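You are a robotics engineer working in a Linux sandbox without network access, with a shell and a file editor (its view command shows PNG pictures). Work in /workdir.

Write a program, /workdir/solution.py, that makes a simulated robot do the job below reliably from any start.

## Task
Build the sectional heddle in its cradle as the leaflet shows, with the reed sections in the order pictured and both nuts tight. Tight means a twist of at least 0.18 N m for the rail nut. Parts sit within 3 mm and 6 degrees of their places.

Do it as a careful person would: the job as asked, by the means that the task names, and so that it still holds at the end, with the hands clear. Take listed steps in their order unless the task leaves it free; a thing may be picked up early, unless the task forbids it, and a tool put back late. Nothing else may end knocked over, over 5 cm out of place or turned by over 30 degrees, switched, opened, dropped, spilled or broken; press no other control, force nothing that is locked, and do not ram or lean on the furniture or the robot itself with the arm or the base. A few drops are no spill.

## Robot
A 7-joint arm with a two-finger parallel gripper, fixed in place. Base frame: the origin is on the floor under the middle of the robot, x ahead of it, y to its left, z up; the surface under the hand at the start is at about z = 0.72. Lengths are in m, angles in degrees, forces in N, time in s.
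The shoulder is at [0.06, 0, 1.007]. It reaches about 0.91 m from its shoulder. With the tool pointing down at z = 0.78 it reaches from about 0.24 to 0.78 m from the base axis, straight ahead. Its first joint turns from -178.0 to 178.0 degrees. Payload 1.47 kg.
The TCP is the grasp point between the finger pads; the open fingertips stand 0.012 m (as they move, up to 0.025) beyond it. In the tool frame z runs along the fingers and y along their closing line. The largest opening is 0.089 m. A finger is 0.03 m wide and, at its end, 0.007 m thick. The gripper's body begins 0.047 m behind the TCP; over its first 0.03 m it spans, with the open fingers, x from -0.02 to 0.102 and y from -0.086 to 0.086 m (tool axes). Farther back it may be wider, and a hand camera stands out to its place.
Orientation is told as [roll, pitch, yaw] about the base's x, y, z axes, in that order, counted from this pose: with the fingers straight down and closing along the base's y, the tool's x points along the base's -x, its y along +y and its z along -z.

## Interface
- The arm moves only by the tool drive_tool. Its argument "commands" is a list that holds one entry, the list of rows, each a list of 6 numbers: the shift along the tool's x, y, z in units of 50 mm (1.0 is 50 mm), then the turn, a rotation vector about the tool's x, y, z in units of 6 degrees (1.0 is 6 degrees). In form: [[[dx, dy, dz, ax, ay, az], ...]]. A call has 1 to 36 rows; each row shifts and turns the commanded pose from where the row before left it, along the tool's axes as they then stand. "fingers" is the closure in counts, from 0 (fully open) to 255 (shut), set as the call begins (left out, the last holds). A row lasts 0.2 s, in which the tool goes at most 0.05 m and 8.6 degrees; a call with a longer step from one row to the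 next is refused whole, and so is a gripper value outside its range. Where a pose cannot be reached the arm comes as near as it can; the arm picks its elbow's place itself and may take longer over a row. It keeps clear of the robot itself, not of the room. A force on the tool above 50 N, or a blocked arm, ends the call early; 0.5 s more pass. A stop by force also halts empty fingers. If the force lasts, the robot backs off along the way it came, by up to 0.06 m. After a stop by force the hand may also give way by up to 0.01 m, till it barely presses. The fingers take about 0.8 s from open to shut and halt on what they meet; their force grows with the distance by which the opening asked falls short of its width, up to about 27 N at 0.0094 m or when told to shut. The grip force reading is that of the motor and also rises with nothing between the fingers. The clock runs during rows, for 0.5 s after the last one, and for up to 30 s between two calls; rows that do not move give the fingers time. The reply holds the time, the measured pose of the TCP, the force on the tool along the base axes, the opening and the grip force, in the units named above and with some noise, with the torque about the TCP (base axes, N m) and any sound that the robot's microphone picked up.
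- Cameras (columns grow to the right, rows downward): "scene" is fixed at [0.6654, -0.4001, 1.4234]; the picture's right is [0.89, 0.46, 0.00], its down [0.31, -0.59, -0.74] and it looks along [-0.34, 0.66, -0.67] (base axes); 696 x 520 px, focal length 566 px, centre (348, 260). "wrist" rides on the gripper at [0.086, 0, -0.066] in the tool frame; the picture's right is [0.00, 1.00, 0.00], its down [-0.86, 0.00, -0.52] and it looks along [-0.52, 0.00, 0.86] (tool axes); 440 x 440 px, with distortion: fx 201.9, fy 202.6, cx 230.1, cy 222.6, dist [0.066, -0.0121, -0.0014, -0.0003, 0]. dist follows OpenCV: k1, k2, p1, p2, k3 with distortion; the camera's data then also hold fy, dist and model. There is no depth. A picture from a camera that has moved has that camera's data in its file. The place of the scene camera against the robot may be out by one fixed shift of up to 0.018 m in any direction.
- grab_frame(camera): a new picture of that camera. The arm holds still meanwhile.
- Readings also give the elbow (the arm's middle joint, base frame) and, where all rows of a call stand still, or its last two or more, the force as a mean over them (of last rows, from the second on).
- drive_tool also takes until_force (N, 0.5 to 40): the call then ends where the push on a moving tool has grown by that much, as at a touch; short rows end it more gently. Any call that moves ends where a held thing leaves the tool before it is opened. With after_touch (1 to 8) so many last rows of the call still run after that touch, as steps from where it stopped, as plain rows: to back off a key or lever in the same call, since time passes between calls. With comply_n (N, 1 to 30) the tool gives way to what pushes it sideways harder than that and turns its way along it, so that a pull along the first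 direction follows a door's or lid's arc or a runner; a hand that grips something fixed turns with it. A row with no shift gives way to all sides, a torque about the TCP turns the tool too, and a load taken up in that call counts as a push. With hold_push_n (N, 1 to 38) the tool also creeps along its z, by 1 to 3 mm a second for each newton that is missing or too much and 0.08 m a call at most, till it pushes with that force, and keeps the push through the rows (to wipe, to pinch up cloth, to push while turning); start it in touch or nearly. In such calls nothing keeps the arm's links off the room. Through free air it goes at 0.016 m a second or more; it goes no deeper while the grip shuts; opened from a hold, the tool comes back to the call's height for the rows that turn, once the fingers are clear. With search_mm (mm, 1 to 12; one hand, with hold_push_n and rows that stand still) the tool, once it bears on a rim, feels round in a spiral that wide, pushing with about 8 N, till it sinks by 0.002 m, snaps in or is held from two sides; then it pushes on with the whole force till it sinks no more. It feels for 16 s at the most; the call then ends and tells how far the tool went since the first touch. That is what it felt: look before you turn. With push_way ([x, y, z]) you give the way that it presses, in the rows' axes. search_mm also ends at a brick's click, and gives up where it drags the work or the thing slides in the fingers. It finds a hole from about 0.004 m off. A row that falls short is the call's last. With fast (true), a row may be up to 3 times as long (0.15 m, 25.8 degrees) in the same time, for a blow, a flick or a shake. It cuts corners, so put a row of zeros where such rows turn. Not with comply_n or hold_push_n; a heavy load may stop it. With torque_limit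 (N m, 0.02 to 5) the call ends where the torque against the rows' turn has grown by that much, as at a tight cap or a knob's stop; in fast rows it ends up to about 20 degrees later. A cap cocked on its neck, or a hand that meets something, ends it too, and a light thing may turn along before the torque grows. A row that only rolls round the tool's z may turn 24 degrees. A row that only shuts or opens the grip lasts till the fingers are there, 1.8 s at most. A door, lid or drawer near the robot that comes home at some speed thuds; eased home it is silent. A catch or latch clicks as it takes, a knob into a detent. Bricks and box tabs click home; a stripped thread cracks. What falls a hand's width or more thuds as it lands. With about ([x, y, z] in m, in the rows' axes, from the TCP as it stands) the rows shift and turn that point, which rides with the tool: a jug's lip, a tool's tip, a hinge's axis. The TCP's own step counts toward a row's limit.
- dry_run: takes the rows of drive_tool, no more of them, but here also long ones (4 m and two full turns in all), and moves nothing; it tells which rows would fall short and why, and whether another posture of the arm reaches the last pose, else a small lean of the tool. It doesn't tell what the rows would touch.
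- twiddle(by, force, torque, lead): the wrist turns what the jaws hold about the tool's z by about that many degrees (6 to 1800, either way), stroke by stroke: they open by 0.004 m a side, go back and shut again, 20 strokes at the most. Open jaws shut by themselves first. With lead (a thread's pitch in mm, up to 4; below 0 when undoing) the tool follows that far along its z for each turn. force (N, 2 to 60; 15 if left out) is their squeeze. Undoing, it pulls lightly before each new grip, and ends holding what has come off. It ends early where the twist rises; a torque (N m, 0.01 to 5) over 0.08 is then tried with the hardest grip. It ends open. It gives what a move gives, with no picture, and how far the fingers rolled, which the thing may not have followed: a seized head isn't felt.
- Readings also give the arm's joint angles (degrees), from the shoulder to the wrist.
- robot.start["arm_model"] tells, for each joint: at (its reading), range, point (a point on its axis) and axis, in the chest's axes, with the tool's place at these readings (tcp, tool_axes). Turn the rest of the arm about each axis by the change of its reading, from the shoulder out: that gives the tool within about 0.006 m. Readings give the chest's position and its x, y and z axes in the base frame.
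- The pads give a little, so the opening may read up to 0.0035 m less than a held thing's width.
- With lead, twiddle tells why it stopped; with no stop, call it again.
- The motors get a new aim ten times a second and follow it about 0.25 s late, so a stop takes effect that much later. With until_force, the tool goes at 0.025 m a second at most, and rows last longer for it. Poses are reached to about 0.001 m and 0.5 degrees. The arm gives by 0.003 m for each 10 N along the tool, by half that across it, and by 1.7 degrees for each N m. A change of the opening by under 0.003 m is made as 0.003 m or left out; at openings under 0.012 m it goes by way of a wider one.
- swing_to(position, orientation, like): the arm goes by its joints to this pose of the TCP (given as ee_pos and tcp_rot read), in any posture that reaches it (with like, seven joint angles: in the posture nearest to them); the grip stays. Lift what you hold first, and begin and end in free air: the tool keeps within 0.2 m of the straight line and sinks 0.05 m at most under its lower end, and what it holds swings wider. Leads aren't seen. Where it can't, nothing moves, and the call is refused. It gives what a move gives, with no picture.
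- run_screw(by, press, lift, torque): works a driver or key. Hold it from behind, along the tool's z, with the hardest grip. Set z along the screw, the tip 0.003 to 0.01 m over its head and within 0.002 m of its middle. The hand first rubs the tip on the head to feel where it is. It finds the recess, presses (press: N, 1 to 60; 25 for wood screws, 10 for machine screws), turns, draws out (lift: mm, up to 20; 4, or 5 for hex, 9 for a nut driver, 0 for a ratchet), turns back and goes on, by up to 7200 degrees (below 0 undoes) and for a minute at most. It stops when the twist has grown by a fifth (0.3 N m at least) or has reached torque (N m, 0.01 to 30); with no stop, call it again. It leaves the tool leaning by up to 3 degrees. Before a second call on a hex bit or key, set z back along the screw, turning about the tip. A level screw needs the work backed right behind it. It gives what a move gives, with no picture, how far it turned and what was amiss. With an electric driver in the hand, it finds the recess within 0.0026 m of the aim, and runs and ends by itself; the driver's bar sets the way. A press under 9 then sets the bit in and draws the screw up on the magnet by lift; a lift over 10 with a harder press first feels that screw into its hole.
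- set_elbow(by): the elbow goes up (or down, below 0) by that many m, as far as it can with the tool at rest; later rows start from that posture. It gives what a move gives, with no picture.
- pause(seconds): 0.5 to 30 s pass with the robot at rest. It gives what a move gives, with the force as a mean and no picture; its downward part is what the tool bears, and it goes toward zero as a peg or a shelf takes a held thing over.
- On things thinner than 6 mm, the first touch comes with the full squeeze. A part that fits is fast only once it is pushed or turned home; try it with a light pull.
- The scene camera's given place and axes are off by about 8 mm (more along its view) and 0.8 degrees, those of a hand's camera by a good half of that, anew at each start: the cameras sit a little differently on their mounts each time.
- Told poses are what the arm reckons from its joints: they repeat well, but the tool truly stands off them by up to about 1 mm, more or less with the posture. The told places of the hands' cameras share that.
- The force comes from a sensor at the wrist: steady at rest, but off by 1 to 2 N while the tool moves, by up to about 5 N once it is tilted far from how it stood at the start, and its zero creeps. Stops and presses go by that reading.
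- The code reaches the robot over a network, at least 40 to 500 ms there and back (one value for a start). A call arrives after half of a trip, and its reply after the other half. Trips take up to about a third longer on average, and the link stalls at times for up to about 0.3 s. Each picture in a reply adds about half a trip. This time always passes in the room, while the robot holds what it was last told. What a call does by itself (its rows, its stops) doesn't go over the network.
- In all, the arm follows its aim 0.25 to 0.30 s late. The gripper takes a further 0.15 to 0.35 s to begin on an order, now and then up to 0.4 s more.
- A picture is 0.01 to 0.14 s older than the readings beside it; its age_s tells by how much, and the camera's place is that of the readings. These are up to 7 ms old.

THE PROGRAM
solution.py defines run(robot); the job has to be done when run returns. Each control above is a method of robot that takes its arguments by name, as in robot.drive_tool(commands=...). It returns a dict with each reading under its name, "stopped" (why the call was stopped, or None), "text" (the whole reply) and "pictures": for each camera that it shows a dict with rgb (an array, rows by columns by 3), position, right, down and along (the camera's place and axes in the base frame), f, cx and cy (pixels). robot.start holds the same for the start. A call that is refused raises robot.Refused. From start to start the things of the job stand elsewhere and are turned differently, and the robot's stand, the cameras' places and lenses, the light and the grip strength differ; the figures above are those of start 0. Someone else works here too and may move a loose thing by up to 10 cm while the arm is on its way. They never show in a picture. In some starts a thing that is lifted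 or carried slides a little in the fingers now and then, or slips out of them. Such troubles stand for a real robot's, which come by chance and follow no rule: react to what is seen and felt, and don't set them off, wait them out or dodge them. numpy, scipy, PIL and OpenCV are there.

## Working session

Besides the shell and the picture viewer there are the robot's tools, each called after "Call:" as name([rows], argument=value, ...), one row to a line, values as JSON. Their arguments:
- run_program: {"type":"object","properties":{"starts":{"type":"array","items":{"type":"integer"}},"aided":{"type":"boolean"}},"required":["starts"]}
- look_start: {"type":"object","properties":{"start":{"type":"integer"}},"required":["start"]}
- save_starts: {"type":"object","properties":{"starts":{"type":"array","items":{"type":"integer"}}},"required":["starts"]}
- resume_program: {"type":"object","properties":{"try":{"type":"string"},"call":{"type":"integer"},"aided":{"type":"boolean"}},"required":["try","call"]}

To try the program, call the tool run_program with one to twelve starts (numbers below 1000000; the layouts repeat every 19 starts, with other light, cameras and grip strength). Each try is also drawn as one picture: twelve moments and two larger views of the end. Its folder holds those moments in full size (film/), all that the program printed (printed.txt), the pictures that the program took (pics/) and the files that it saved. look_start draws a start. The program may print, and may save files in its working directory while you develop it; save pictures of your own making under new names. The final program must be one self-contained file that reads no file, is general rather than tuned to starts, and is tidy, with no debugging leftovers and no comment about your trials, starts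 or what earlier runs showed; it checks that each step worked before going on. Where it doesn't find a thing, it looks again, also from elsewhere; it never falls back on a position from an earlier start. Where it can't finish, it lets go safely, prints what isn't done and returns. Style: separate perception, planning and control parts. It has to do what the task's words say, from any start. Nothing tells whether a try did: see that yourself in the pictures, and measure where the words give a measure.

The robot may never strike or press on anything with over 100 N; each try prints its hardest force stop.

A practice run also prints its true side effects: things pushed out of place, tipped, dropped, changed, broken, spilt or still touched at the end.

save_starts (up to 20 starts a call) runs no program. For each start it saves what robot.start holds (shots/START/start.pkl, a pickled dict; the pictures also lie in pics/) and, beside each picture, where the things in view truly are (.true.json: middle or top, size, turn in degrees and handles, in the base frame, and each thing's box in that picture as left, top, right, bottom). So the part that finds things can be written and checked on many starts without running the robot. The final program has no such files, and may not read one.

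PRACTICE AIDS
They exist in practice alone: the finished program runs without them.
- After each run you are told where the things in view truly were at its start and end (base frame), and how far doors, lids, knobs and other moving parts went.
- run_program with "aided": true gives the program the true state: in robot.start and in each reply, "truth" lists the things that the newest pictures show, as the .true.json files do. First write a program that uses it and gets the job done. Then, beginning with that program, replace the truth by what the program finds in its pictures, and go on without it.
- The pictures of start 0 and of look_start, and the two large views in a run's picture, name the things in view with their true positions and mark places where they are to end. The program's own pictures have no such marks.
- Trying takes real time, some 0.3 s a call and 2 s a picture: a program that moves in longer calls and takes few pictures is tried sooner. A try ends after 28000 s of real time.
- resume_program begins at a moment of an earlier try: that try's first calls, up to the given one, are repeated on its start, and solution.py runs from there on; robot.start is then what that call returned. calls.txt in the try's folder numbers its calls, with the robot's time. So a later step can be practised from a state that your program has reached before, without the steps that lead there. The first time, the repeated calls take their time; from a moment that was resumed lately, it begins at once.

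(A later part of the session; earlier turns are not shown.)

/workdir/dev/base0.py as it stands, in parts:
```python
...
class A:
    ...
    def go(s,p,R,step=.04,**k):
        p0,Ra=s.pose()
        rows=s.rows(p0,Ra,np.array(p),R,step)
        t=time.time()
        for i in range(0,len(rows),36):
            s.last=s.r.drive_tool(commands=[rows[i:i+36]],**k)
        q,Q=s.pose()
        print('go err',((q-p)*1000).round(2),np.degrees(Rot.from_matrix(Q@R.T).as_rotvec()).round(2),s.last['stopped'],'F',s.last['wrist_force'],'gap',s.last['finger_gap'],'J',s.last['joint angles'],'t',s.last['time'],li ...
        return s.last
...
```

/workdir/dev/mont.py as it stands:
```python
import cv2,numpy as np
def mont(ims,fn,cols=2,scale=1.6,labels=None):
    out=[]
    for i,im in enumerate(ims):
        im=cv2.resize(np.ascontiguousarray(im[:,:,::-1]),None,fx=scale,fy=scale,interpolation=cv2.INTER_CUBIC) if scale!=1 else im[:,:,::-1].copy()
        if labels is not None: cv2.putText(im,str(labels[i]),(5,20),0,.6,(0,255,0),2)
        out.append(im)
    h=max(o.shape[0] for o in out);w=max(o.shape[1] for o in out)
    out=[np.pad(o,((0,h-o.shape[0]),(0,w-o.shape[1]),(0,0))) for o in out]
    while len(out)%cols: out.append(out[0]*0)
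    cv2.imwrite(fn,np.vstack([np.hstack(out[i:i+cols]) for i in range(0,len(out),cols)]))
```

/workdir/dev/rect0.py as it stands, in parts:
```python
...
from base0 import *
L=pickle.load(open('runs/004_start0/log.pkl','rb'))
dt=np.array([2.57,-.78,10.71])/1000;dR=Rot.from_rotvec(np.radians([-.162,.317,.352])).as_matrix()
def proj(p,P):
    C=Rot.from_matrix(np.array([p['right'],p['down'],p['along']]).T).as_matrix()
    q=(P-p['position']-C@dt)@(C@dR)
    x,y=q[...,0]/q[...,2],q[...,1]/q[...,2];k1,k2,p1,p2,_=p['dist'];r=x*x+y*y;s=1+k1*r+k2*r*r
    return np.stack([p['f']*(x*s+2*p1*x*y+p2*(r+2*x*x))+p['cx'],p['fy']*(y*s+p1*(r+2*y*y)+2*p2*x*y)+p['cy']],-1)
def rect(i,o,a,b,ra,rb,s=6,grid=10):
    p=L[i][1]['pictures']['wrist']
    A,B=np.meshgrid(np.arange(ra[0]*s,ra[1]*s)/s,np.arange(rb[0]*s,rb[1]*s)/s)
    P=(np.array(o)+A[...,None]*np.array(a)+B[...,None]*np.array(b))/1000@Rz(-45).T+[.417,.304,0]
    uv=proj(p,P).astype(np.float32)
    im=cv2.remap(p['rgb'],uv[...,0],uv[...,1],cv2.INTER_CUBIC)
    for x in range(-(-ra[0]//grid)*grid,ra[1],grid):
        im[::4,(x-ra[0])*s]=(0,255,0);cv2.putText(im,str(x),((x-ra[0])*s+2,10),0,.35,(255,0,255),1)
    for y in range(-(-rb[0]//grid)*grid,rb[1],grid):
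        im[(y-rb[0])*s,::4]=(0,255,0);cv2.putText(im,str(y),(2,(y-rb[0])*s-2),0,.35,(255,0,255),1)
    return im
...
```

View /workdir/v/m0.png

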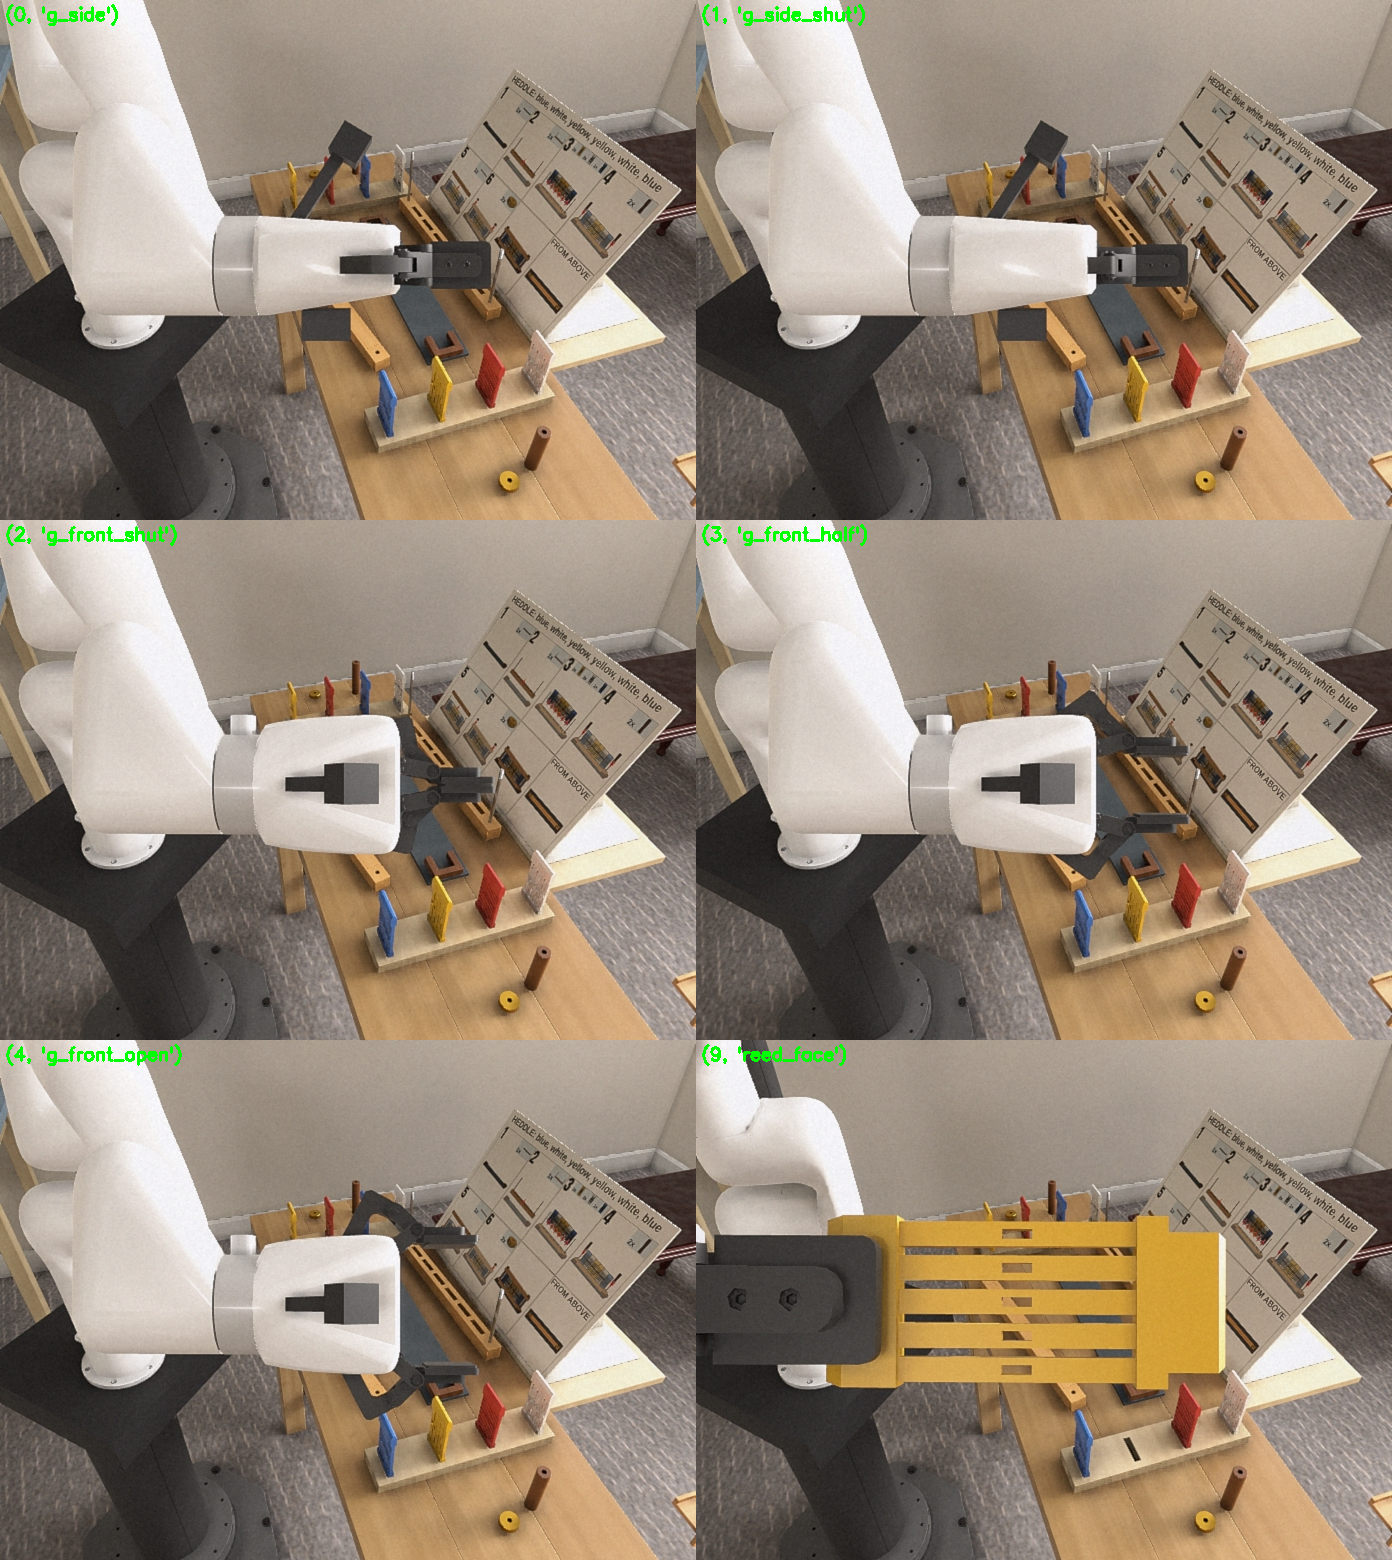

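View /workdir/v/m1.png

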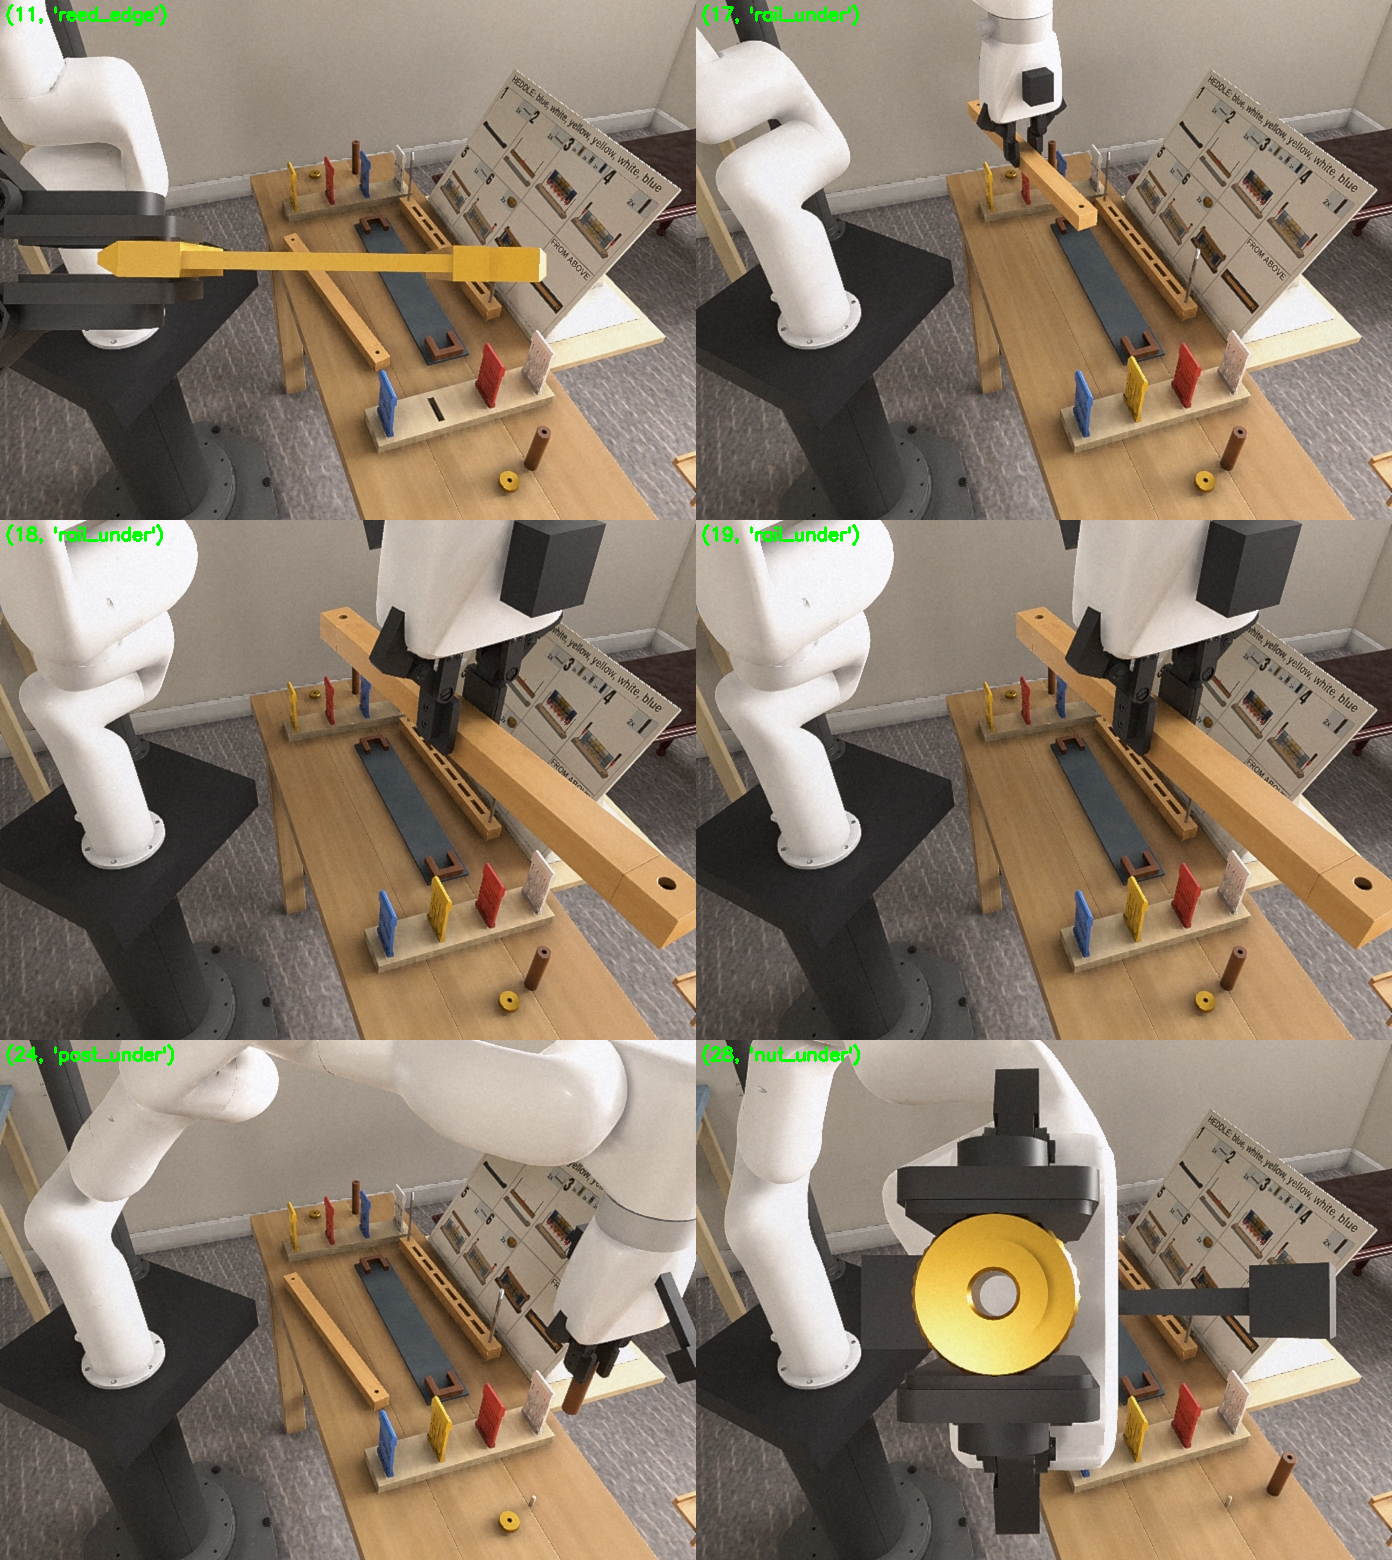

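View /workdir/v/m2.png

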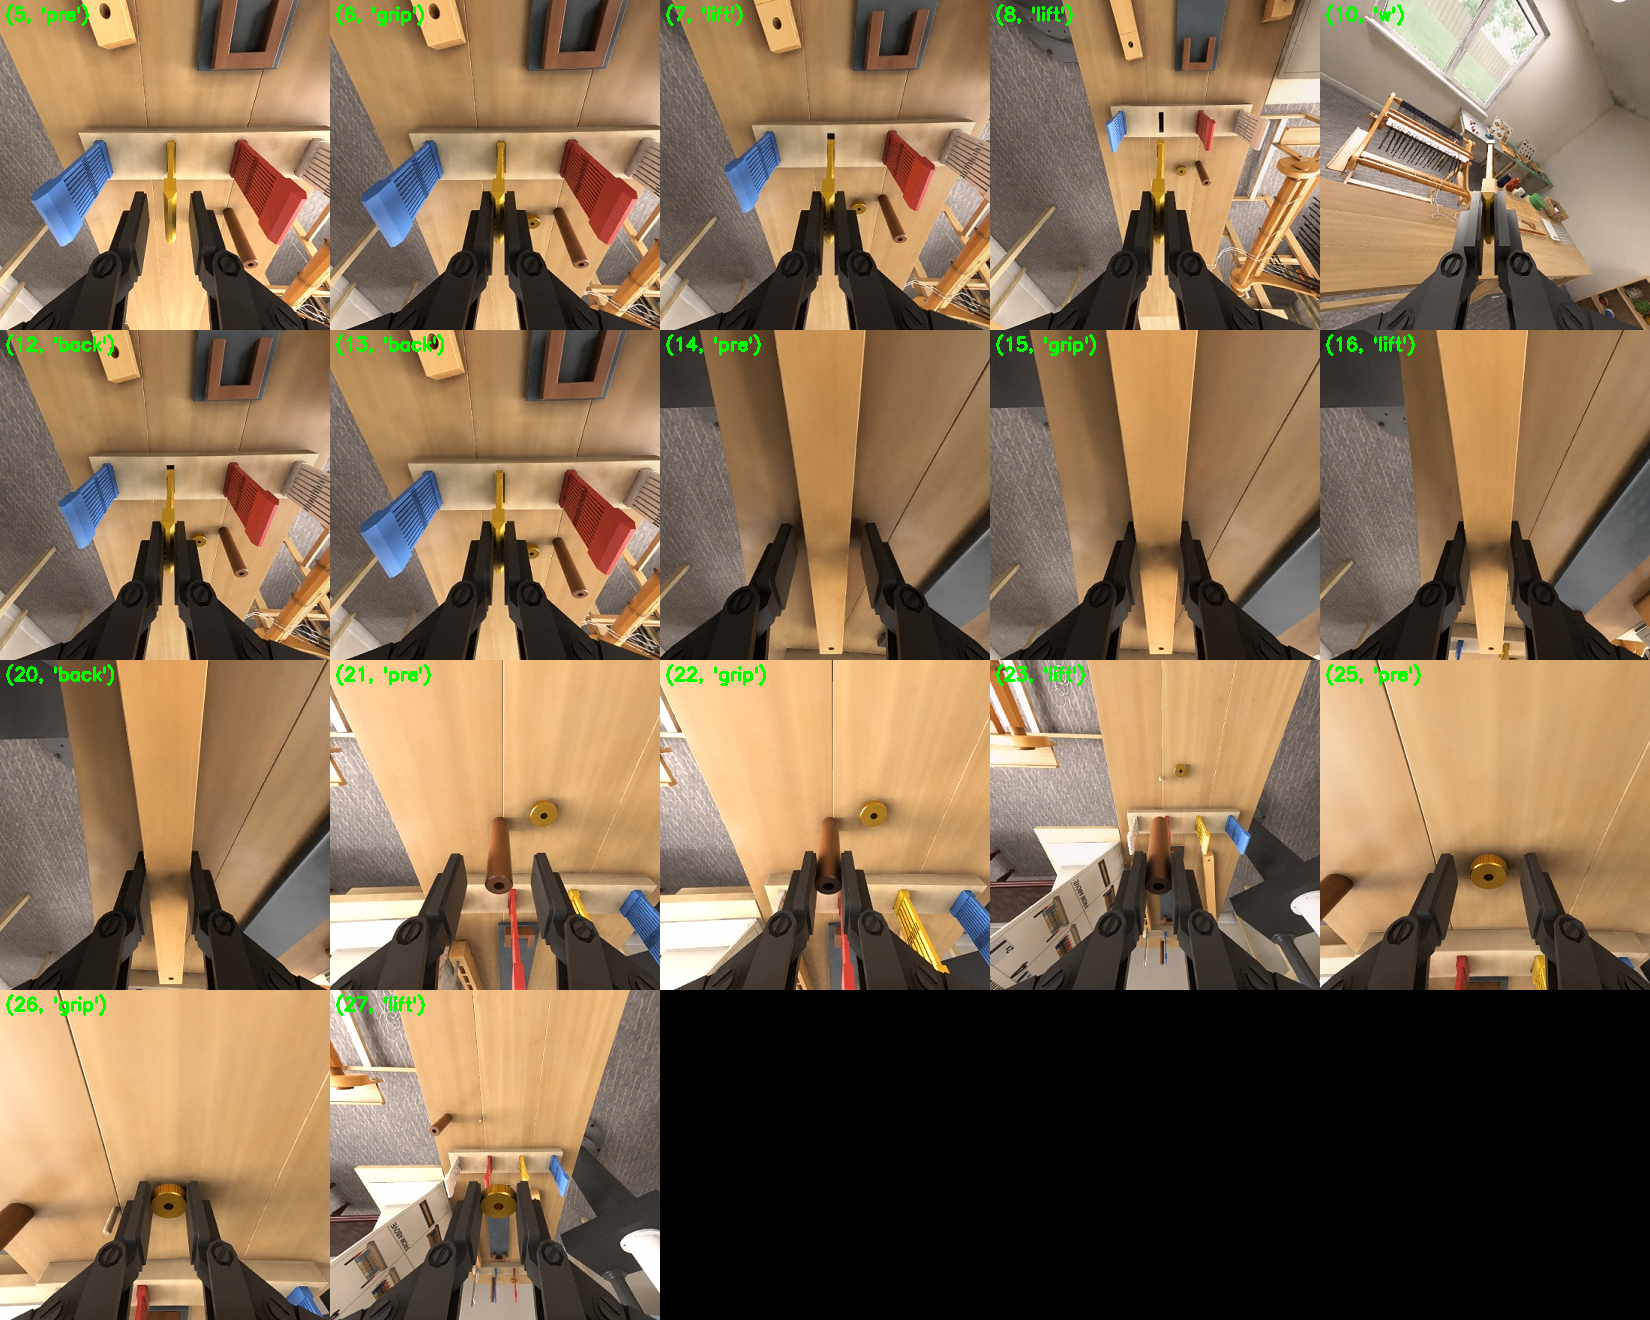

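```bash
cd /workdir; df -h . | tail -1; mkdir -p src; cat > src/a_head.py <<'EOF'
"""Builds the sectional heddle in its cradle, following the leaflet.

The file has five parts: geometry, part models, perception, planning and control; the job itself
comes last. Lengths are in metres and poses are 4 x 4 matrices in the robot's base frame.
"""
import itertools

import cv2
import numpy as np
from scipy import fft
from scipy.optimize import least_squares
from scipy.spatial import ConvexHull, cKDTree
from scipy.spatial.transform import Rotation

MM = 0.001
DEG = np.pi / 180
inv = np.linalg.inv
norm = np.linalg.norm


# ======================================================================================
# Geometry
# ======================================================================================

def frame(axes=None, origin=(0, 0, 0)):
    pose = np.eye(4)
    if axes is not None:
        pose[:3, :3] = axes
    pose[:3, 3] = origin
    return pose


def shift(x=0.0, y=0.0, z=0.0):
    return frame(origin=(x, y, z))


def turn(axis, angle):
    return frame(Rotation.from_euler(axis, angle).as_matrix())


def twist(vector):
    """The pose for a shift and a rotation vector."""
    return frame(Rotation.from_rotvec(vector[3:]).as_matrix(), vector[:3])


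def untwist(pose):
    return np.r_[pose[:3, 3], Rotation.from_matrix(pose[:3, :3]).as_rotvec()]


def moved(pose, points):
    return np.asarray(points) @ pose[:3, :3].T + pose[:3, 3]


def unit(vectors):
    return vectors / np.maximum(norm(vectors, axis=-1, keepdims=True), 1e-12)


def wrap(angle):
    return (angle + np.pi) % (2 * np.pi) - np.pi


def heading(pose):
    return np.arctan2(pose[1, 0], pose[0, 0])


def lean(pose):
    return np.arccos(np.clip(pose[2, 2], -1, 1))


def upright(x, y, z, yaw=0.0):
    return shift(x, y, z) @ turn("z", yaw)


def levelled(pose):
    return upright(*pose[:3, 3], heading(pose))


def distance(a, b):
    return norm(a[:3, 3] - b[:3, 3])


class Solid:
    """A convex body, given by its corners."""

    def __init__(self, corners):
        self.corners = np.array(corners, float)
        self.planes = np.unique(ConvexHull(self.corners).equations.round(7), axis=0)
        self.middle = self.corners.mean(0)
        self.radius = norm(self.corners - self.middle, axis=1).max()

    def clearance(self, points):
        return (points @ self.planes[:, :3].T + self.planes[:, 3]).max(1)

    def hides(self, points, eye, margin):
        """Which of the points the body, grown by the margin, hides from the eye."""
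        start = points @ self.planes[:, :3].T + self.planes[:, 3] - margin
        slope = (eye - points) @ self.planes[:, :3].T
        crossing = -start / np.where(np.abs(slope) < 1e-12, 1e-12, slope)
        enter = np.where(slope < 0, crossing, 0).max(1)
        leave = np.where(slope >= 0, crossing, 1).min(1)
        return np.maximum(enter, 0) < np.minimum(leave, 1)

    def skin(self, spacing=5 * MM):
        """Points along all lines between the corners."""
        lines = [np.linspace(a, b, int(norm(b - a) / spacing) + 2)
                 for a, b in itertools.combinations(self.corners, 2)]
        return np.vstack(lines)


def block(xs, ys, zs):
    return list(itertools.product(xs, ys, zs))


def span(half, middle=0.0):
    return middle - half, middle + half


EOF
cat > src/b_models.py <<'EOF'
# ======================================================================================
# Part models (origin under the middle of the part, x along it, z up)
# ======================================================================================

class Shape:
    """The edges that a camera sees of a part, and the solids that it consists of."""

    def __init__(self, spacing):
        self.spacing = spacing
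        self.points, self.tangents = np.zeros((0, 3)), np.zeros((0, 3))
        self.edge_ids, self.telling = np.zeros(0, int), np.zeros(0, bool)
        self.rods, self.solids = [], []

    def _add(self, points, tangents, telling):
        self.edge_ids = np.r_[self.edge_ids, np.full(len(points), len(self.points))]
        self.points = np.vstack([self.points, points])
        self.tangents = np.vstack([self.tangents, np.broadcast_to(tangents, points.shape)])
        self.telling = np.r_[self.telling, np.full(len(points), telling)]

    def line(self, a, b, telling=False):
        """Telling edges are the level ones by which a search finds the part."""
        a, b = np.array(a, float), np.array(b, float)
        count = max(3, int(norm(b - a) / self.spacing))
        inset = min(0.3, 1.5 * MM / norm(b - a))
        self._add(a + np.linspace(inset, 1 - inset, count)[:, None] * (b - a), unit(b - a), telling)

    def outline(self, corners, z, telling=False):
        for a, b in zip(corners, corners[1:] + corners[:1]):
            self.line((*a, z), (*b, z), telling)

    def rectangle(self, xs, ys, z, telling=False):
        self.outline([(xs[0], ys[0]), (xs[1], ys[0]), (xs[1], ys[1]), (xs[0], ys[1])], z, telling)

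    def ring(self, x, radius, z, telling=False):
        angles = np.linspace(0, 2 * np.pi, max(16, int(2 * np.pi * radius / self.spacing)), False)
        cos, sin = np.cos(angles), np.sin(angles)
        self._add(np.c_[x + radius * cos, radius * sin, z + 0 * cos], np.c_[-sin, cos, 0 * cos], telling)

    def box(self, xs, ys, zs, telling=False):
        self.rectangle(xs, ys, zs[0])
        self.rectangle(xs, ys, zs[1], telling)
        for x, y in itertools.product(xs, ys):
            self.line((x, y, zs[0]), (x, y, zs[1]))
        self.solids.append(Solid(block(xs, ys, zs)))

    def rod(self, x, radius, zs):
        self.rods.append((np.array([x, 0, zs[0]]), np.array([x, 0, zs[1]]), radius))
        angles = np.arange(12) * np.pi / 6
        self.solids.append(Solid([(x + radius * np.cos(a), radius * np.sin(a), z) for a in angles for z in zs]))

    def edges_from(self, eye):
        """Points, tangents and edge numbers, with the outlines that the rods have from the eye."""
        points, tangents, ids = [self.points], [self.tangents], [self.edge_ids]
        for a, b, radius in self.rods:
            axis = unit(b - a)
            out = eye - a - (eye - a) @ axis * axis
            if norm(out) < 2 * radius:
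                continue
            cos = radius / norm(out)
            spine = a + np.linspace(0.08, 0.92, max(3, int(norm(b - a) / self.spacing)))[:, None] * (b - a)
            for side in (-1, 1):
                points.append(spine + radius * (cos * unit(out) + side * np.sqrt(1 - cos ** 2) * np.cross(axis, unit(out))))
                tangents.append(np.broadcast_to(axis, spine.shape))
                ids.append(np.full(len(spine), -len(ids)))
        return np.vstack(points), np.vstack(tangents), np.concatenate(ids)

    def corners(self):
        return np.vstack([solid.corners for solid in self.solids])


CRADLE_FLOOR, CRADLE_WALL = 6 * MM, 15 * MM
RAIL_LENGTH, RAIL_WIDTH, RAIL_HEIGHT = 340 * MM, 26 * MM, 22 * MM
STUD_X, STUD_TOP = 153 * MM, 139 * MM
POCKET_XS = (np.arange(6) - 2.5) * 46 * MM
REED_WIDTH, REED_THICKNESS, REED_HEIGHT, TENON = 44 * MM, 8 * MM, 104 * MM, 15 * MM
POST_RADIUS, POST_HEIGHT = 9 * MM, 78 * MM
NUT_RADIUS, NUT_HEIGHT, NUT_BOSS = 13 * MM, 12 * MM, 3 * MM
RACK_HEIGHT = 18 * MM


def cradle_shape():
    shape = Shape(4 * MM)
    shape.box(span(182 * MM), span(35 * MM), (0, CRADLE_FLOOR), telling=True)
    zs = CRADLE_FLOOR, CRADLE_FLOOR + CRADLE_WALL
    tip, inner, outer, gap, side = np.array([141, 170.8, 180.8, 13.8, 23.8]) * MM
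    for s in (-1, 1):
        corners = [(s * tip, gap), (s * inner, gap), (s * inner, -gap), (s * tip, -gap),
                   (s * tip, -side), (s * outer, -side), (s * outer, side), (s * tip, side)]
        shape.outline(corners, zs[0])
        shape.outline(corners, zs[1], telling=True)
        shape.solids += [Solid(block((s * inner, s * outer), span(side), zs)),
                         Solid(block((s * tip, s * outer), (gap, side), zs)),
                         Solid(block((s * tip, s * outer), (-gap, -side), zs))]
    return shape


def rail_shape(studded):
    shape = Shape(4 * MM)
    shape.box(span(RAIL_LENGTH / 2), span(RAIL_WIDTH / 2), (0, RAIL_HEIGHT), telling=True)
    for x in span(STUD_X):
        if studded:
            shape.rod(x, 3 * MM, (RAIL_HEIGHT, STUD_TOP))
        else:
            shape.ring(x, 3.75 * MM, RAIL_HEIGHT, telling=True)
    for x in POCKET_XS if studded else ():
        shape.rectangle(span(18.6 * MM, x), span(4.6 * MM), RAIL_HEIGHT, telling=True)
    return shape


def reed_shape():
    shape = Shape(2.5 * MM)
    xs, ys, ridge = span(REED_WIDTH / 2), span(REED_THICKNESS / 2), span(1.5 * MM)
    bar_top, head, bevel = 23 * MM, 85 * MM, 100 * MM
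    shape.box(span(18 * MM), ys, (2 * MM, TENON))
    shape.box(xs, ys, (TENON, bar_top))
    shape.box(span(21 * MM), span(2 * MM), (bar_top, head))
    shape.box(xs, ys, (head, bevel), telling=True)
    shape.rectangle(xs, ridge, REED_HEIGHT, telling=True)
    shape.solids.append(Solid(block(xs, ys, [bevel]) + block(xs, ridge, [REED_HEIGHT])))
    shape.solids.append(Solid(block(span(18 * MM), ys, [2 * MM]) + block(span(16.5 * MM), span(2.5 * MM), [0])))
    return shape


def round_shape(radius, bottom, top, bore):
    shape = Shape(2 * MM)
    shape.rod(0, radius, (bottom, top))
    shape.ring(0, radius, bottom)
    shape.ring(0, radius, top, telling=True)
    shape.ring(0, bore, top, telling=True)
    return shape


def rack_shape():
    shape = Shape(5 * MM)
    shape.box(span(30 * MM), span(135 * MM), (0, RACK_HEIGHT), telling=True)
    return shape


CRADLE, STUDDED_RAIL, GROOVED_RAIL = cradle_shape(), rail_shape(True), rail_shape(False)
REED, RACK = reed_shape(), rack_shape()
POST = round_shape(POST_RADIUS, 0, POST_HEIGHT, 3.6 * MM)
NUT = round_shape(NUT_RADIUS, NUT_BOSS, NUT_HEIGHT, 3 * MM)

FINGER_WIDTH, FULL_OPENING = 30 * MM, 89 * MM
TOOL_DOWN = frame(np.diag([-1.0, 1.0, -1.0]))
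CAMERA_ON_TOOL = shift(0.086, 0, -0.066) @ turn("y", -31.17 * DEG) @ turn("z", 90 * DEG)
HAND_BODY = [
    Solid(block(span(20 * MM), span(50 * MM), [-47 * MM]) + block(span(38 * MM), span(52 * MM), [-150 * MM])),
    Solid(block((-60 * MM, -30 * MM), span(18 * MM), (-122 * MM, -80 * MM))),
    Solid(block((-115 * MM, 115 * MM), span(60 * MM), (-290 * MM, -190 * MM))),
]
HAND_CAMERA = Solid(block((70 * MM, 112 * MM), span(15 * MM), (-100 * MM, -55 * MM)))


def fingertip(gap):
    """How far the fingertips stand beyond the TCP at this opening."""
    return np.sqrt((53 * MM) ** 2 - (gap / 2 - 10 * MM) ** 2) - 27.5 * MM


def finger_solids(gap):
    tip, half, solids = fingertip(gap), gap / 2, []
    knuckle = 53 * MM + 0.39 * gap
    for s in (-1, 1):
        solids.append(Solid(block(span(FINGER_WIDTH / 2), (s * half, s * (half + 7 * MM)), (tip - 42 * MM, tip))))
        solids.append(Solid(block(span(10 * MM), (s * half, s * (half + 14 * MM)), (tip - 50 * MM, tip - 8 * MM))))
        solids.append(Solid(block(span(15 * MM), (s * half, s * (half + 16 * MM)), [tip - 36 * MM])
                            + block(span(15 * MM), [s * half / 2], [-50 * MM])
                            + block(span(8 * MM), [s * knuckle], (-36 * MM - 0.25 * gap, -75 * MM))))
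    return solids


class Part:
    """A thing and its pose: in the base frame, or in the tool frame while it is held."""

    def __init__(self, name, shape, pose):
        self.name, self.shape, self.pose, self.held = name, shape, pose, False

    def pose_in(self, view):
        return view.tool @ self.pose if self.held else self.pose


EOF
cat > src/c_vision.py <<'EOF'
# ======================================================================================
# Perception: pictures, edge search and edge fit
# ======================================================================================

class Camera:
    """Holds how a camera truly sits, relative to its told pose."""

    def __init__(self, on_hand):
        self.on_hand, self.error = on_hand, np.eye(4)


class View:
    """One picture, with the poses of its camera and of the hand."""

    def __init__(self, picture, camera, gap, tool=None):
        self.rgb, self.camera = np.asarray(picture["rgb"], np.uint8), camera
        axes = np.array([picture["right"], picture["down"], picture["along"]]).T
        self.told = frame(Rotation.from_matrix(axes).as_matrix(), picture["position"])
        self.tool = self.told @ inv(CAMERA_ON_TOOL) if camera.on_hand else tool
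        self.focal = np.array([picture["f"], picture.get("fy", picture["f"])])
        self.centre = np.array([picture["cx"], picture["cy"]]) - 0.5
        self.lens = np.array(picture.get("dist", np.zeros(5)), float)
        self.size = np.array(self.rgb.shape[1::-1])
        self.hand = finger_solids(gap) + (HAND_BODY[:1] if camera.on_hand else HAND_BODY + [HAND_CAMERA])
        lab = cv2.cvtColor(self.rgb.astype(np.float32) / 255, cv2.COLOR_RGB2Lab)
        self.lab = cv2.GaussianBlur(lab, (0, 0), 0.6)

    @property
    def pose(self):
        return self.told @ self.camera.error

    def pixels(self, points):
        """Where points given in the camera's own frame fall in the picture."""
        flat = np.clip(points[..., :2] / np.maximum(points[..., 2:], 1e-4), -1.45, 1.45)
        x, y = flat[..., 0], flat[..., 1]
        k1, k2, p1, p2, k3 = self.lens.tolist()
        r2 = x * x + y * y
        gain = 1 + r2 * (k1 + r2 * (k2 + r2 * k3))
        bent = np.stack([x * gain + 2 * p1 * x * y + p2 * (r2 + 2 * x * x),
                         y * gain + 2 * p2 * x * y + p1 * (r2 + 2 * y * y)], -1)
        return bent * self.focal + self.centre

    def project(self, points):
        return self.pixels(moved(inv(self.pose), points))

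    def rays(self, pixels):
        matrix = np.array([[self.focal[0], 0, self.centre[0]], [0, self.focal[1], self.centre[1]], [0, 0, 1]])
        flat = cv2.undistortPointsIter(np.array(pixels, float)[:, None], matrix, self.lens, None, None, (3, 20, 1e-9))
        return unit(np.c_[flat[:, 0], np.ones(len(flat))])

    def inside(self, pixels, border=4):
        return ((pixels >= border) & (pixels <= self.size - 1 - border)).all(-1)

    def open_area(self):
        """A picture that is 1 where the hand does not block the view."""
        mask = np.ones(self.rgb.shape[:2], np.uint8)
        for solid in self.hand:
            points = moved(inv(self.pose) @ self.tool, solid.skin(15 * MM))
            points = points[points[:, 2] > 5 * MM]
            if len(points) > 2:
                cv2.fillConvexPoly(mask, cv2.convexHull(self.pixels(points).round().astype(np.int32)), 0)
        return cv2.erode(mask, np.ones((9, 9), np.uint8))

    def hidden(self, points, parts, own=None):
        """Which of the points (base frame) lie behind the hand or one of the parts."""
        bodies = [(self.tool, self.hand, 0.7 * MM)]
        bodies += [(part.pose_in(self), part.shape.solids, -0.1 * MM if part is own else 0.5 * MM) for part in parts]
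        hidden = np.zeros(len(points), bool)
        for pose, solids, margin in bodies:
            local, eye = moved(inv(pose), points), moved(inv(pose), self.pose[:3, 3])
            sight = unit(local - eye)
            for solid in solids:
                reach = solid.middle - eye
                near = ~hidden & (reach @ reach - (sight @ reach) ** 2 < (solid.radius + 2 * MM) ** 2)
                if near.any():
                    hidden[near] = solid.hides(local[near], eye, margin)
        return hidden


def sample(image, pixels):
    pixels = np.asarray(pixels, np.float32)
    return cv2.remap(image, pixels[..., 0], pixels[..., 1], cv2.INTER_LINEAR, borderMode=cv2.BORDER_REPLICATE)


def edge_field(lab, floor):
    """Edge strength (0 to 1) as the size of a complex number whose angle is twice that of the edge's normal."""
    slope = cv2.Sobel(lab, cv2.CV_32F, 1, 0, scale=1 / 8) + 1j * cv2.Sobel(lab, cv2.CV_32F, 0, 1, scale=1 / 8)
    return (slope ** 2).sum(2) / ((np.abs(slope) ** 2).sum(2) + floor ** 2)


class TableMap:
    """Edges that several views agree on, in level planes over a stretch of the table."""

    def __init__(self, views, origin, half_size, cell=2 * MM):
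        self.views, self.origin, self.cell = views, origin, cell
        self.low = -np.array(half_size)
        self.xs, self.ys = np.meshgrid(*[np.arange(-half, half, cell) for half in half_size])
        self.padded = [fft.next_fast_len(n + int(0.2 / cell)) for n in self.xs.shape]
        self.masks, self.spectra = [view.open_area() for view in views], {}

    def _spectrum(self, z):
        if z not in self.spectra:
            total, weights = 0, 0.5 if len(self.views) > 1 else 1e-3
            points = np.dstack([self.xs, self.ys, np.full(self.xs.shape, z)])
            for view, mask in zip(self.views, self.masks):
                pixels = view.pixels(moved(inv(view.pose) @ self.origin, points))
                du, dv = np.gradient(pixels, axis=1), np.gradient(pixels, axis=0)
                detail = np.abs(du[..., 0] * dv[..., 1] - du[..., 1] * dv[..., 0]) / np.maximum(
                    np.maximum(norm(du, axis=2), norm(dv, axis=2)), 1e-6)
                weight = np.minimum(detail / self.cell * 2 * MM, 1.2) ** 2 * view.inside(pixels) * sample(mask, pixels)
                total, weights = total + weight * edge_field(sample(view.lab, pixels), 2.5), weights + weight
            self.spectra[z] = fft.fft2((total / weights).astype(np.complex64), self.padded)
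        return self.spectra[z]

    def search(self, shape, base=0.0, count=6, round_part=False):
        """The likeliest poses of a part that stands at this height over the table, the best first."""
        points, tangents = shape.points[shape.telling], shape.tangents[shape.telling]
        spots = (points[:, 0] + 1j * points[:, 1]) / self.cell
        normals = -(tangents[:, 0] + 1j * tangents[:, 1]) ** 2
        levels = (points[:, 2] + base).round(4)
        yaws = [0.0] if round_part else np.linspace(0, np.pi, int(np.pi * np.abs(spots).max() / 1.2), False)
        best, best_yaw = np.full(self.xs.shape, -1.0), np.zeros(self.xs.shape)
        for yaw in yaws:
            spin, product = np.exp(1j * yaw), 0
            for z in np.unique(levels):
                at, pattern = spots[levels == z] * spin, np.zeros(self.padded, np.complex64)
                np.add.at(pattern, (at.imag.round().astype(int), at.real.round().astype(int)),
                          normals[levels == z] * spin ** 2)
                product = product + self._spectrum(z) * np.conj(fft.fft2(pattern))
            score = fft.ifft2(product).real[:best.shape[0], :best.shape[1]] / len(points)
            best_yaw[score > best] = yaw
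            best = np.maximum(best, score)
        found = []
        for _ in range(count):
            i = np.unravel_index(best.argmax(), best.shape)
            found.append((best[i], self.origin @ upright(self.xs[i], self.ys[i], base, best_yaw[i])))
            best[np.hypot(self.xs - self.xs[i], self.ys - self.ys[i]) < 15 * MM] = -1
        return found


class Outline:
    """The edge points of one part that one view should show."""

    def __init__(self, part, view, parts):
        self.part, self.view = part, view
        pose = part.pose_in(view)
        self.points, self.tangents, self.ids = part.shape.edges_from(moved(inv(pose), view.pose[:3, 3]))
        pixels, normals, gain = self.drawn()
        keep = view.inside(pixels) & (gain * part.shape.spacing > 0.5)
        keep[keep] = ~view.hidden(moved(pose, self.points[keep]), {part, *parts}, part)
        self.points, self.tangents, self.ids = self.points[keep], self.tangents[keep], self.ids[keep]
        pixels, normals = pixels[keep], normals[keep]
        self.weights = np.minimum(gain[keep] * part.shape.spacing / 3, 1)
        if len(pixels):
            i, j = cKDTree(pixels).query_pairs(5, output_type="ndarray").T
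            apart = np.abs(((pixels[i] - pixels[j]) * normals[i]).sum(1))
            crowded = ((self.ids[i] != self.ids[j]) & (apart > 0.4) & (apart < 2.2)
                       & (np.abs((normals[i] * normals[j]).sum(1)) > 0.9))
            self.weights[np.unique(np.r_[i[crowded], j[crowded]])] *= 0.25

    def in_camera(self):
        return inv(self.view.pose) @ self.part.pose_in(self.view)

    def drawn(self):
        """Pixels, normals and pixels per metre along the edge."""
        pose = self.in_camera()
        pixels = self.view.pixels(moved(pose, self.points))
        along = (self.view.pixels(moved(pose, self.points + 1e-4 * self.tangents)) - pixels) / 1e-4
        return pixels, unit(along) @ [[0, 1], [-1, 0]], norm(along, axis=1)

    def measure(self, reach):
        """For each point: how many pixels off the nearest good edge lies, and its contrast (0 for none)."""
        pixels, normals, _ = self.drawn()
        steps = np.arange(-np.ceil(4 * reach + 3), np.ceil(4 * reach + 3) + 1) / 2
        across = pixels[:, None] + steps[None, :, None] * normals[:, None]
        along = (normals @ [[0, -1], [1, 0]])[:, None]
        before, middle, after = (sample(self.view.lab, across + k * along) for k in (-1, 0, 1))
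        profile = (before + middle + after) / 3
        slope = norm(profile[:, 2:] - profile[:, :-2], axis=2)
        askew = norm(after - before, axis=2)[:, 2:-2] / 2
        left, peak, right = slope[:, :-2], slope[:, 1:-1], slope[:, 2:]
        offsets = steps[2:-2] + 0.25 * (right - left) / np.maximum(2 * peak - left - right, 1e-6)
        real = (peak > left) & (peak >= right) & (peak > 1.2) & (askew < 0.7 * peak)
        merit = real * peak / (peak + 6) * np.exp(-0.5 * np.minimum((offsets / reach) ** 2, 50))
        pick = np.arange(len(pixels)), merit.argmax(1)
        return np.where(real[pick], offsets[pick], 0), peak[pick] * real[pick]

    def slopes(self):
        """How the points move along their normals with the part's pose, and with the camera's."""
        pose = self.in_camera()
        points = moved(pose, self.points)
        pixels, normals, _ = self.drawn()
        by_camera = np.stack([((self.view.pixels(points + step) - pixels) * normals).sum(1)
                              for step in np.eye(3) * 1e-5], 1) / 1e-5
        by_part = by_camera @ pose[:3, :3]
        return np.c_[by_part, np.cross(self.points, by_part)], -np.c_[by_camera, np.cross(points, by_camera)]


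def outlines(part, views, parts):
    return [outline for outline in (Outline(part, view, parts) for view in views) if len(outline.points) > 3]


def support(part, views, parts):
    """The share of a part's outline that the pictures bear out, and how many points that outline has."""
    found = total = 0.0
    for outline in outlines(part, views, parts):
        offsets, contrast = outline.measure(1.0)
        found += outline.weights @ ((np.abs(offsets) < 1.0) & (contrast > 2))
        total += outline.weights.sum()
    return found / max(total, 1e-6), total


def fit(leeway, views, parts, reaches=(3, 2, 1.5, 1, 1, 0.8), also=()):
    """Moves parts and cameras till the outlines lie on the pictures' edges.

    leeway maps each part or camera that may move to the spread allowed in its six freedoms; the parts
    in also are matched but stay put. Returns the spread that is left for each."""
    free = list(leeway)
    slot = {thing: slice(6 * k, 6 * k + 6) for k, thing in enumerate(free)}
    stiffness = np.concatenate([1 / np.square(leeway[thing]) for thing in free])
    travelled = np.zeros(6 * len(free))
    for number, reach in enumerate(reaches):
        if number % 3 == 0:
            seen = [o for part in [*free, *also] if isinstance(part, Part) for o in outlines(part, views, parts)]
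        normal, pull = np.diag(stiffness), -stiffness * travelled
        for outline in seen:
            offsets, contrast = outline.measure(reach)
            weights = outline.weights * contrast / (contrast + 4) / (1 + (offsets / (0.5 * reach)) ** 2) ** 2 / 0.5 ** 2
            slopes = np.zeros((len(offsets), len(travelled)))
            for thing, slope in zip((outline.part, outline.view.camera), outline.slopes()):
                if thing in slot:
                    slopes[:, slot[thing]] = slope
            normal += slopes.T @ (weights[:, None] * slopes)
            pull += slopes.T @ (weights * offsets)
        step = np.linalg.solve(normal, pull)
        travelled += step
        for thing in free:
            if isinstance(thing, Part):
                thing.pose = thing.pose @ twist(step[slot[thing]])
            else:
                thing.error = thing.error @ twist(step[slot[thing]])
    spread = np.sqrt(np.diag(inv(normal)))
    return {thing: spread[slot[thing]] for thing in free}


def spreads(x, y, z, roll, pitch, yaw):
    """Six spreads from millimetres and degrees."""
    return np.array([x * MM, y * MM, z * MM, roll * DEG, pitch * DEG, yaw * DEG])


def calibrate_by_features(views):
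    """Finds how the hand's camera sits from how features move between views."""
    sift, matcher, features = cv2.SIFT_create(contrastThreshold=0.02), cv2.BFMatcher(), []
    for view in views:
        keys, codes = sift.detectAndCompute(cv2.cvtColor(view.rgb, cv2.COLOR_RGB2GRAY),
                                            cv2.erode(view.open_area(), np.ones((31, 31), np.uint8)))
        if len(keys) > 10:
            features.append((view.told, view.rays(np.array([key.pt for key in keys]) - 0.25), codes))
    pairs = []
    for (pose_a, rays_a, codes_a), (pose_b, rays_b, codes_b) in itertools.combinations(features, 2):
        good = [m for m, rival in matcher.knnMatch(codes_a, codes_b, k=2) if m.distance < 0.75 * rival.distance]
        if good and distance(pose_a, pose_b) > 30 * MM:
            pairs.append((inv(pose_a) @ pose_b, rays_a[[m.queryIdx for m in good]], rays_b[[m.trainIdx for m in good]]))

    def misses(vector):
        error, parts = twist(vector), [vector / spreads(10, 10, 20, 1, 1, 1) * 0.3]
        for motion, rays_a, rays_b in pairs:
            motion = inv(error) @ motion @ error
            turned, base = rays_b @ motion[:3, :3].T, unit(motion[:3, 3])
            plane_a, plane_b = np.cross(base, rays_a), np.cross(base, turned)
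            parts.append(200 * (plane_a * turned).sum(1) / np.sqrt((plane_a ** 2 + plane_b ** 2).sum(1)))
        return np.concatenate(parts)

    vector = np.zeros(6)
    for scale in (3, 1, 0.4):
        vector = least_squares(misses, vector, loss="cauchy", f_scale=scale, x_scale=0.01).x
    views[0].camera.error = twist(vector)
    return int((np.abs(misses(vector)) < 0.5).sum())


EOF
cat > dev/lib.py <<'EOF'
import sys,glob,pickle,json,os,time
sys.path.insert(0,'/workdir/dev')
from mont import mont
exec(compile(''.join(open(f).read() for f in sorted(glob.glob('/workdir/src/*.py'))),'/workdir/dev/_all.py','exec'))
open('/workdir/dev/_all.py','w').write(''.join(open(f).read() for f in sorted(glob.glob('/workdir/src/*.py'))))
np.set_printoptions(precision=2,suppress=True,linewidth=200)
def draw(view,parts,s=2,allparts=None,crop=None):
    im=cv2.resize(view.rgb,None,fx=s,fy=s,interpolation=cv2.INTER_CUBIC)
    for p in parts:
        for o in outlines(p,[view],allparts or parts):
            px,n,_=o.drawn();off,c=o.measure(1.)
            for q,f,k,w in zip(px,off,c,o.weights):
                col=(0,255,0) if abs(f)<.5 and k>2 else (0,200,255) if abs(f)<1 and k>2 else (255,0,255)
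                cv2.circle(im,tuple(((q+.5)*s-.5).round().astype(int).tolist()),1 if s>2 else 0,col,-1)
    if crop is not None: im=im[crop[1]*s:crop[3]*s,crop[0]*s:crop[2]*s]
    return im
def pv(T): 
    v=untwist(T);return np.r_[v[:3]*1000,v[3:]/DEG]
def truth(start):
    L=[]
    for c in ['scene','wrist']:
        L+=[((t['name'],tuple(t['centre'])),t) for t in json.load(open(f'/workdir/shots/{start}/pics/000_{c}.true.json'))['things']]
    return list(dict(L).values())
EOF
cat > dev/dims.py <<'EOF'
from lib import *
L=pickle.load(open('runs/004_start0/log.pkl','rb'))
cam=Camera(True)
V=[View(r['pictures']['wrist'],cam,r['last']['finger_gap']) for n,r in L if 'wrist' in r['pictures']]
t=time.time();print(calibrate_by_features(V),pv(cam.error),time.time()-t)
SH={'heddle cradle':CRADLE,'studded rail':STUDDED_RAIL,'grooved rail':GROOVED_RAIL,'reed':REED,'end post':POST,'rail nut':NUT}
P=[]
for t in truth(0)+[dict(name='red reed',centre=[.615,.128],foot_top_z=[.723],yaw=-45)]:
    sh=REED if 'reed' in t['name'] else SH[t['name']]
    P.append(Part(t['name'],sh,upright(*t['centre'][:2],t['foot_top_z'][0],t['yaw']*DEG)))
C=upright(.417,.304,.72,-45*DEG)
P+=[Part('rack',RACK,C@shift(s*.265,-.0225)) for s in (-1,1)]
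for k in range(2):
    t=time.time()
    lee={p:spreads(10,10,3,.3,.3,5) for p in P};lee[cam]=spreads(3,3,3,.5,.5,.5)
    sp=fit(lee,V,P)
    print(pv(cam.error),sp[cam]/spreads(1,1,1,1,1,1),time.time()-t)
for p in P: print(p.name,pv(inv(C)@p.pose),np.array(support(p,V,P)))
# per edge residual: best-fit displacement in part frame
def edge_report(shape):
    D={}
    for p in P:
        if p.shape is not shape: continue
        for o in outlines(p,V,P):
            off,c=o.measure(1.2);s=o.slopes()[0][:,:3]
            for i in range(len(off)):
                if c[i]>3 and o.weights[i]>.3:
                    tg=o.tangents[i];q=o.points[i]
                    if o.ids[i]<0: key=('rod',o.ids[i]//-3); rad=unit(np.array([q[0]-np.sign(q[0])*STUD_X*(shape is STUDDED_RAIL),q[1],0]));D.setdefault('rod',[]).append((s[i]@rad,0,0,off[i]));continue
                    m=shape.edge_ids==o.ids[i];mid=shape.points[m].mean(0)
                    if np.ptp(shape.tangents[m],axis=0).max()>.1:
                        rad=unit(q-mid);D.setdefault(('ring',round(norm(q-mid)*1e3,1),*(np.abs(mid)*1e3).round(1).tolist()),[]).append((s[i]@rad,s[i][0]*np.sign(mid[0].round(4)),s[i][2],off[i]));continue
                    sg=np.where(mid<0,-1,1);sg[2]=1
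                    D.setdefault(('xyz'[np.abs(tg).argmax()],*(np.abs(mid)*1e3).round(1).tolist()),[]).append((*(s[i]*sg),off[i]))
    for k,a in D.items():
        a=np.array(a);A=a[:,:3]*1e-3;w=np.ones(len(a))
        if len(a)<12: continue
        for _ in range(6):
            x=np.linalg.solve(A.T@(A*w[:,None])+np.eye(3)*1,A.T@(w*a[:,3]));w=1/(1+((a[:,3]-A@x)/.4)**2)
        print('  ',k,len(a),x,'mean px %.2f'%np.median(abs(a[:,3]-A@x)))
for n,s in list(SH.items())+[('rack',RACK)]: print(n);edge_report(s)
mont([draw(V[i],P,2) for i in (0,6,10,11)],'v/a.png',2,1)
EOF
PYTHONPATH=dev python3 dev/dims.py
```

```text
/dev/vda        252G  1.6G   80G   2% /Traceback (most recent call last):
  File "/workdir/dev/dims.py", line 1, in <module>
    from lib import *
  File "/workdir/dev/lib.py", line 3, in <module>
    from mont import mont
  File "/workdir/dev/mont.py", line 1, in <module>
    import cv2,numpy as np
ModuleNotFoundError: No module named 'cv2'
```

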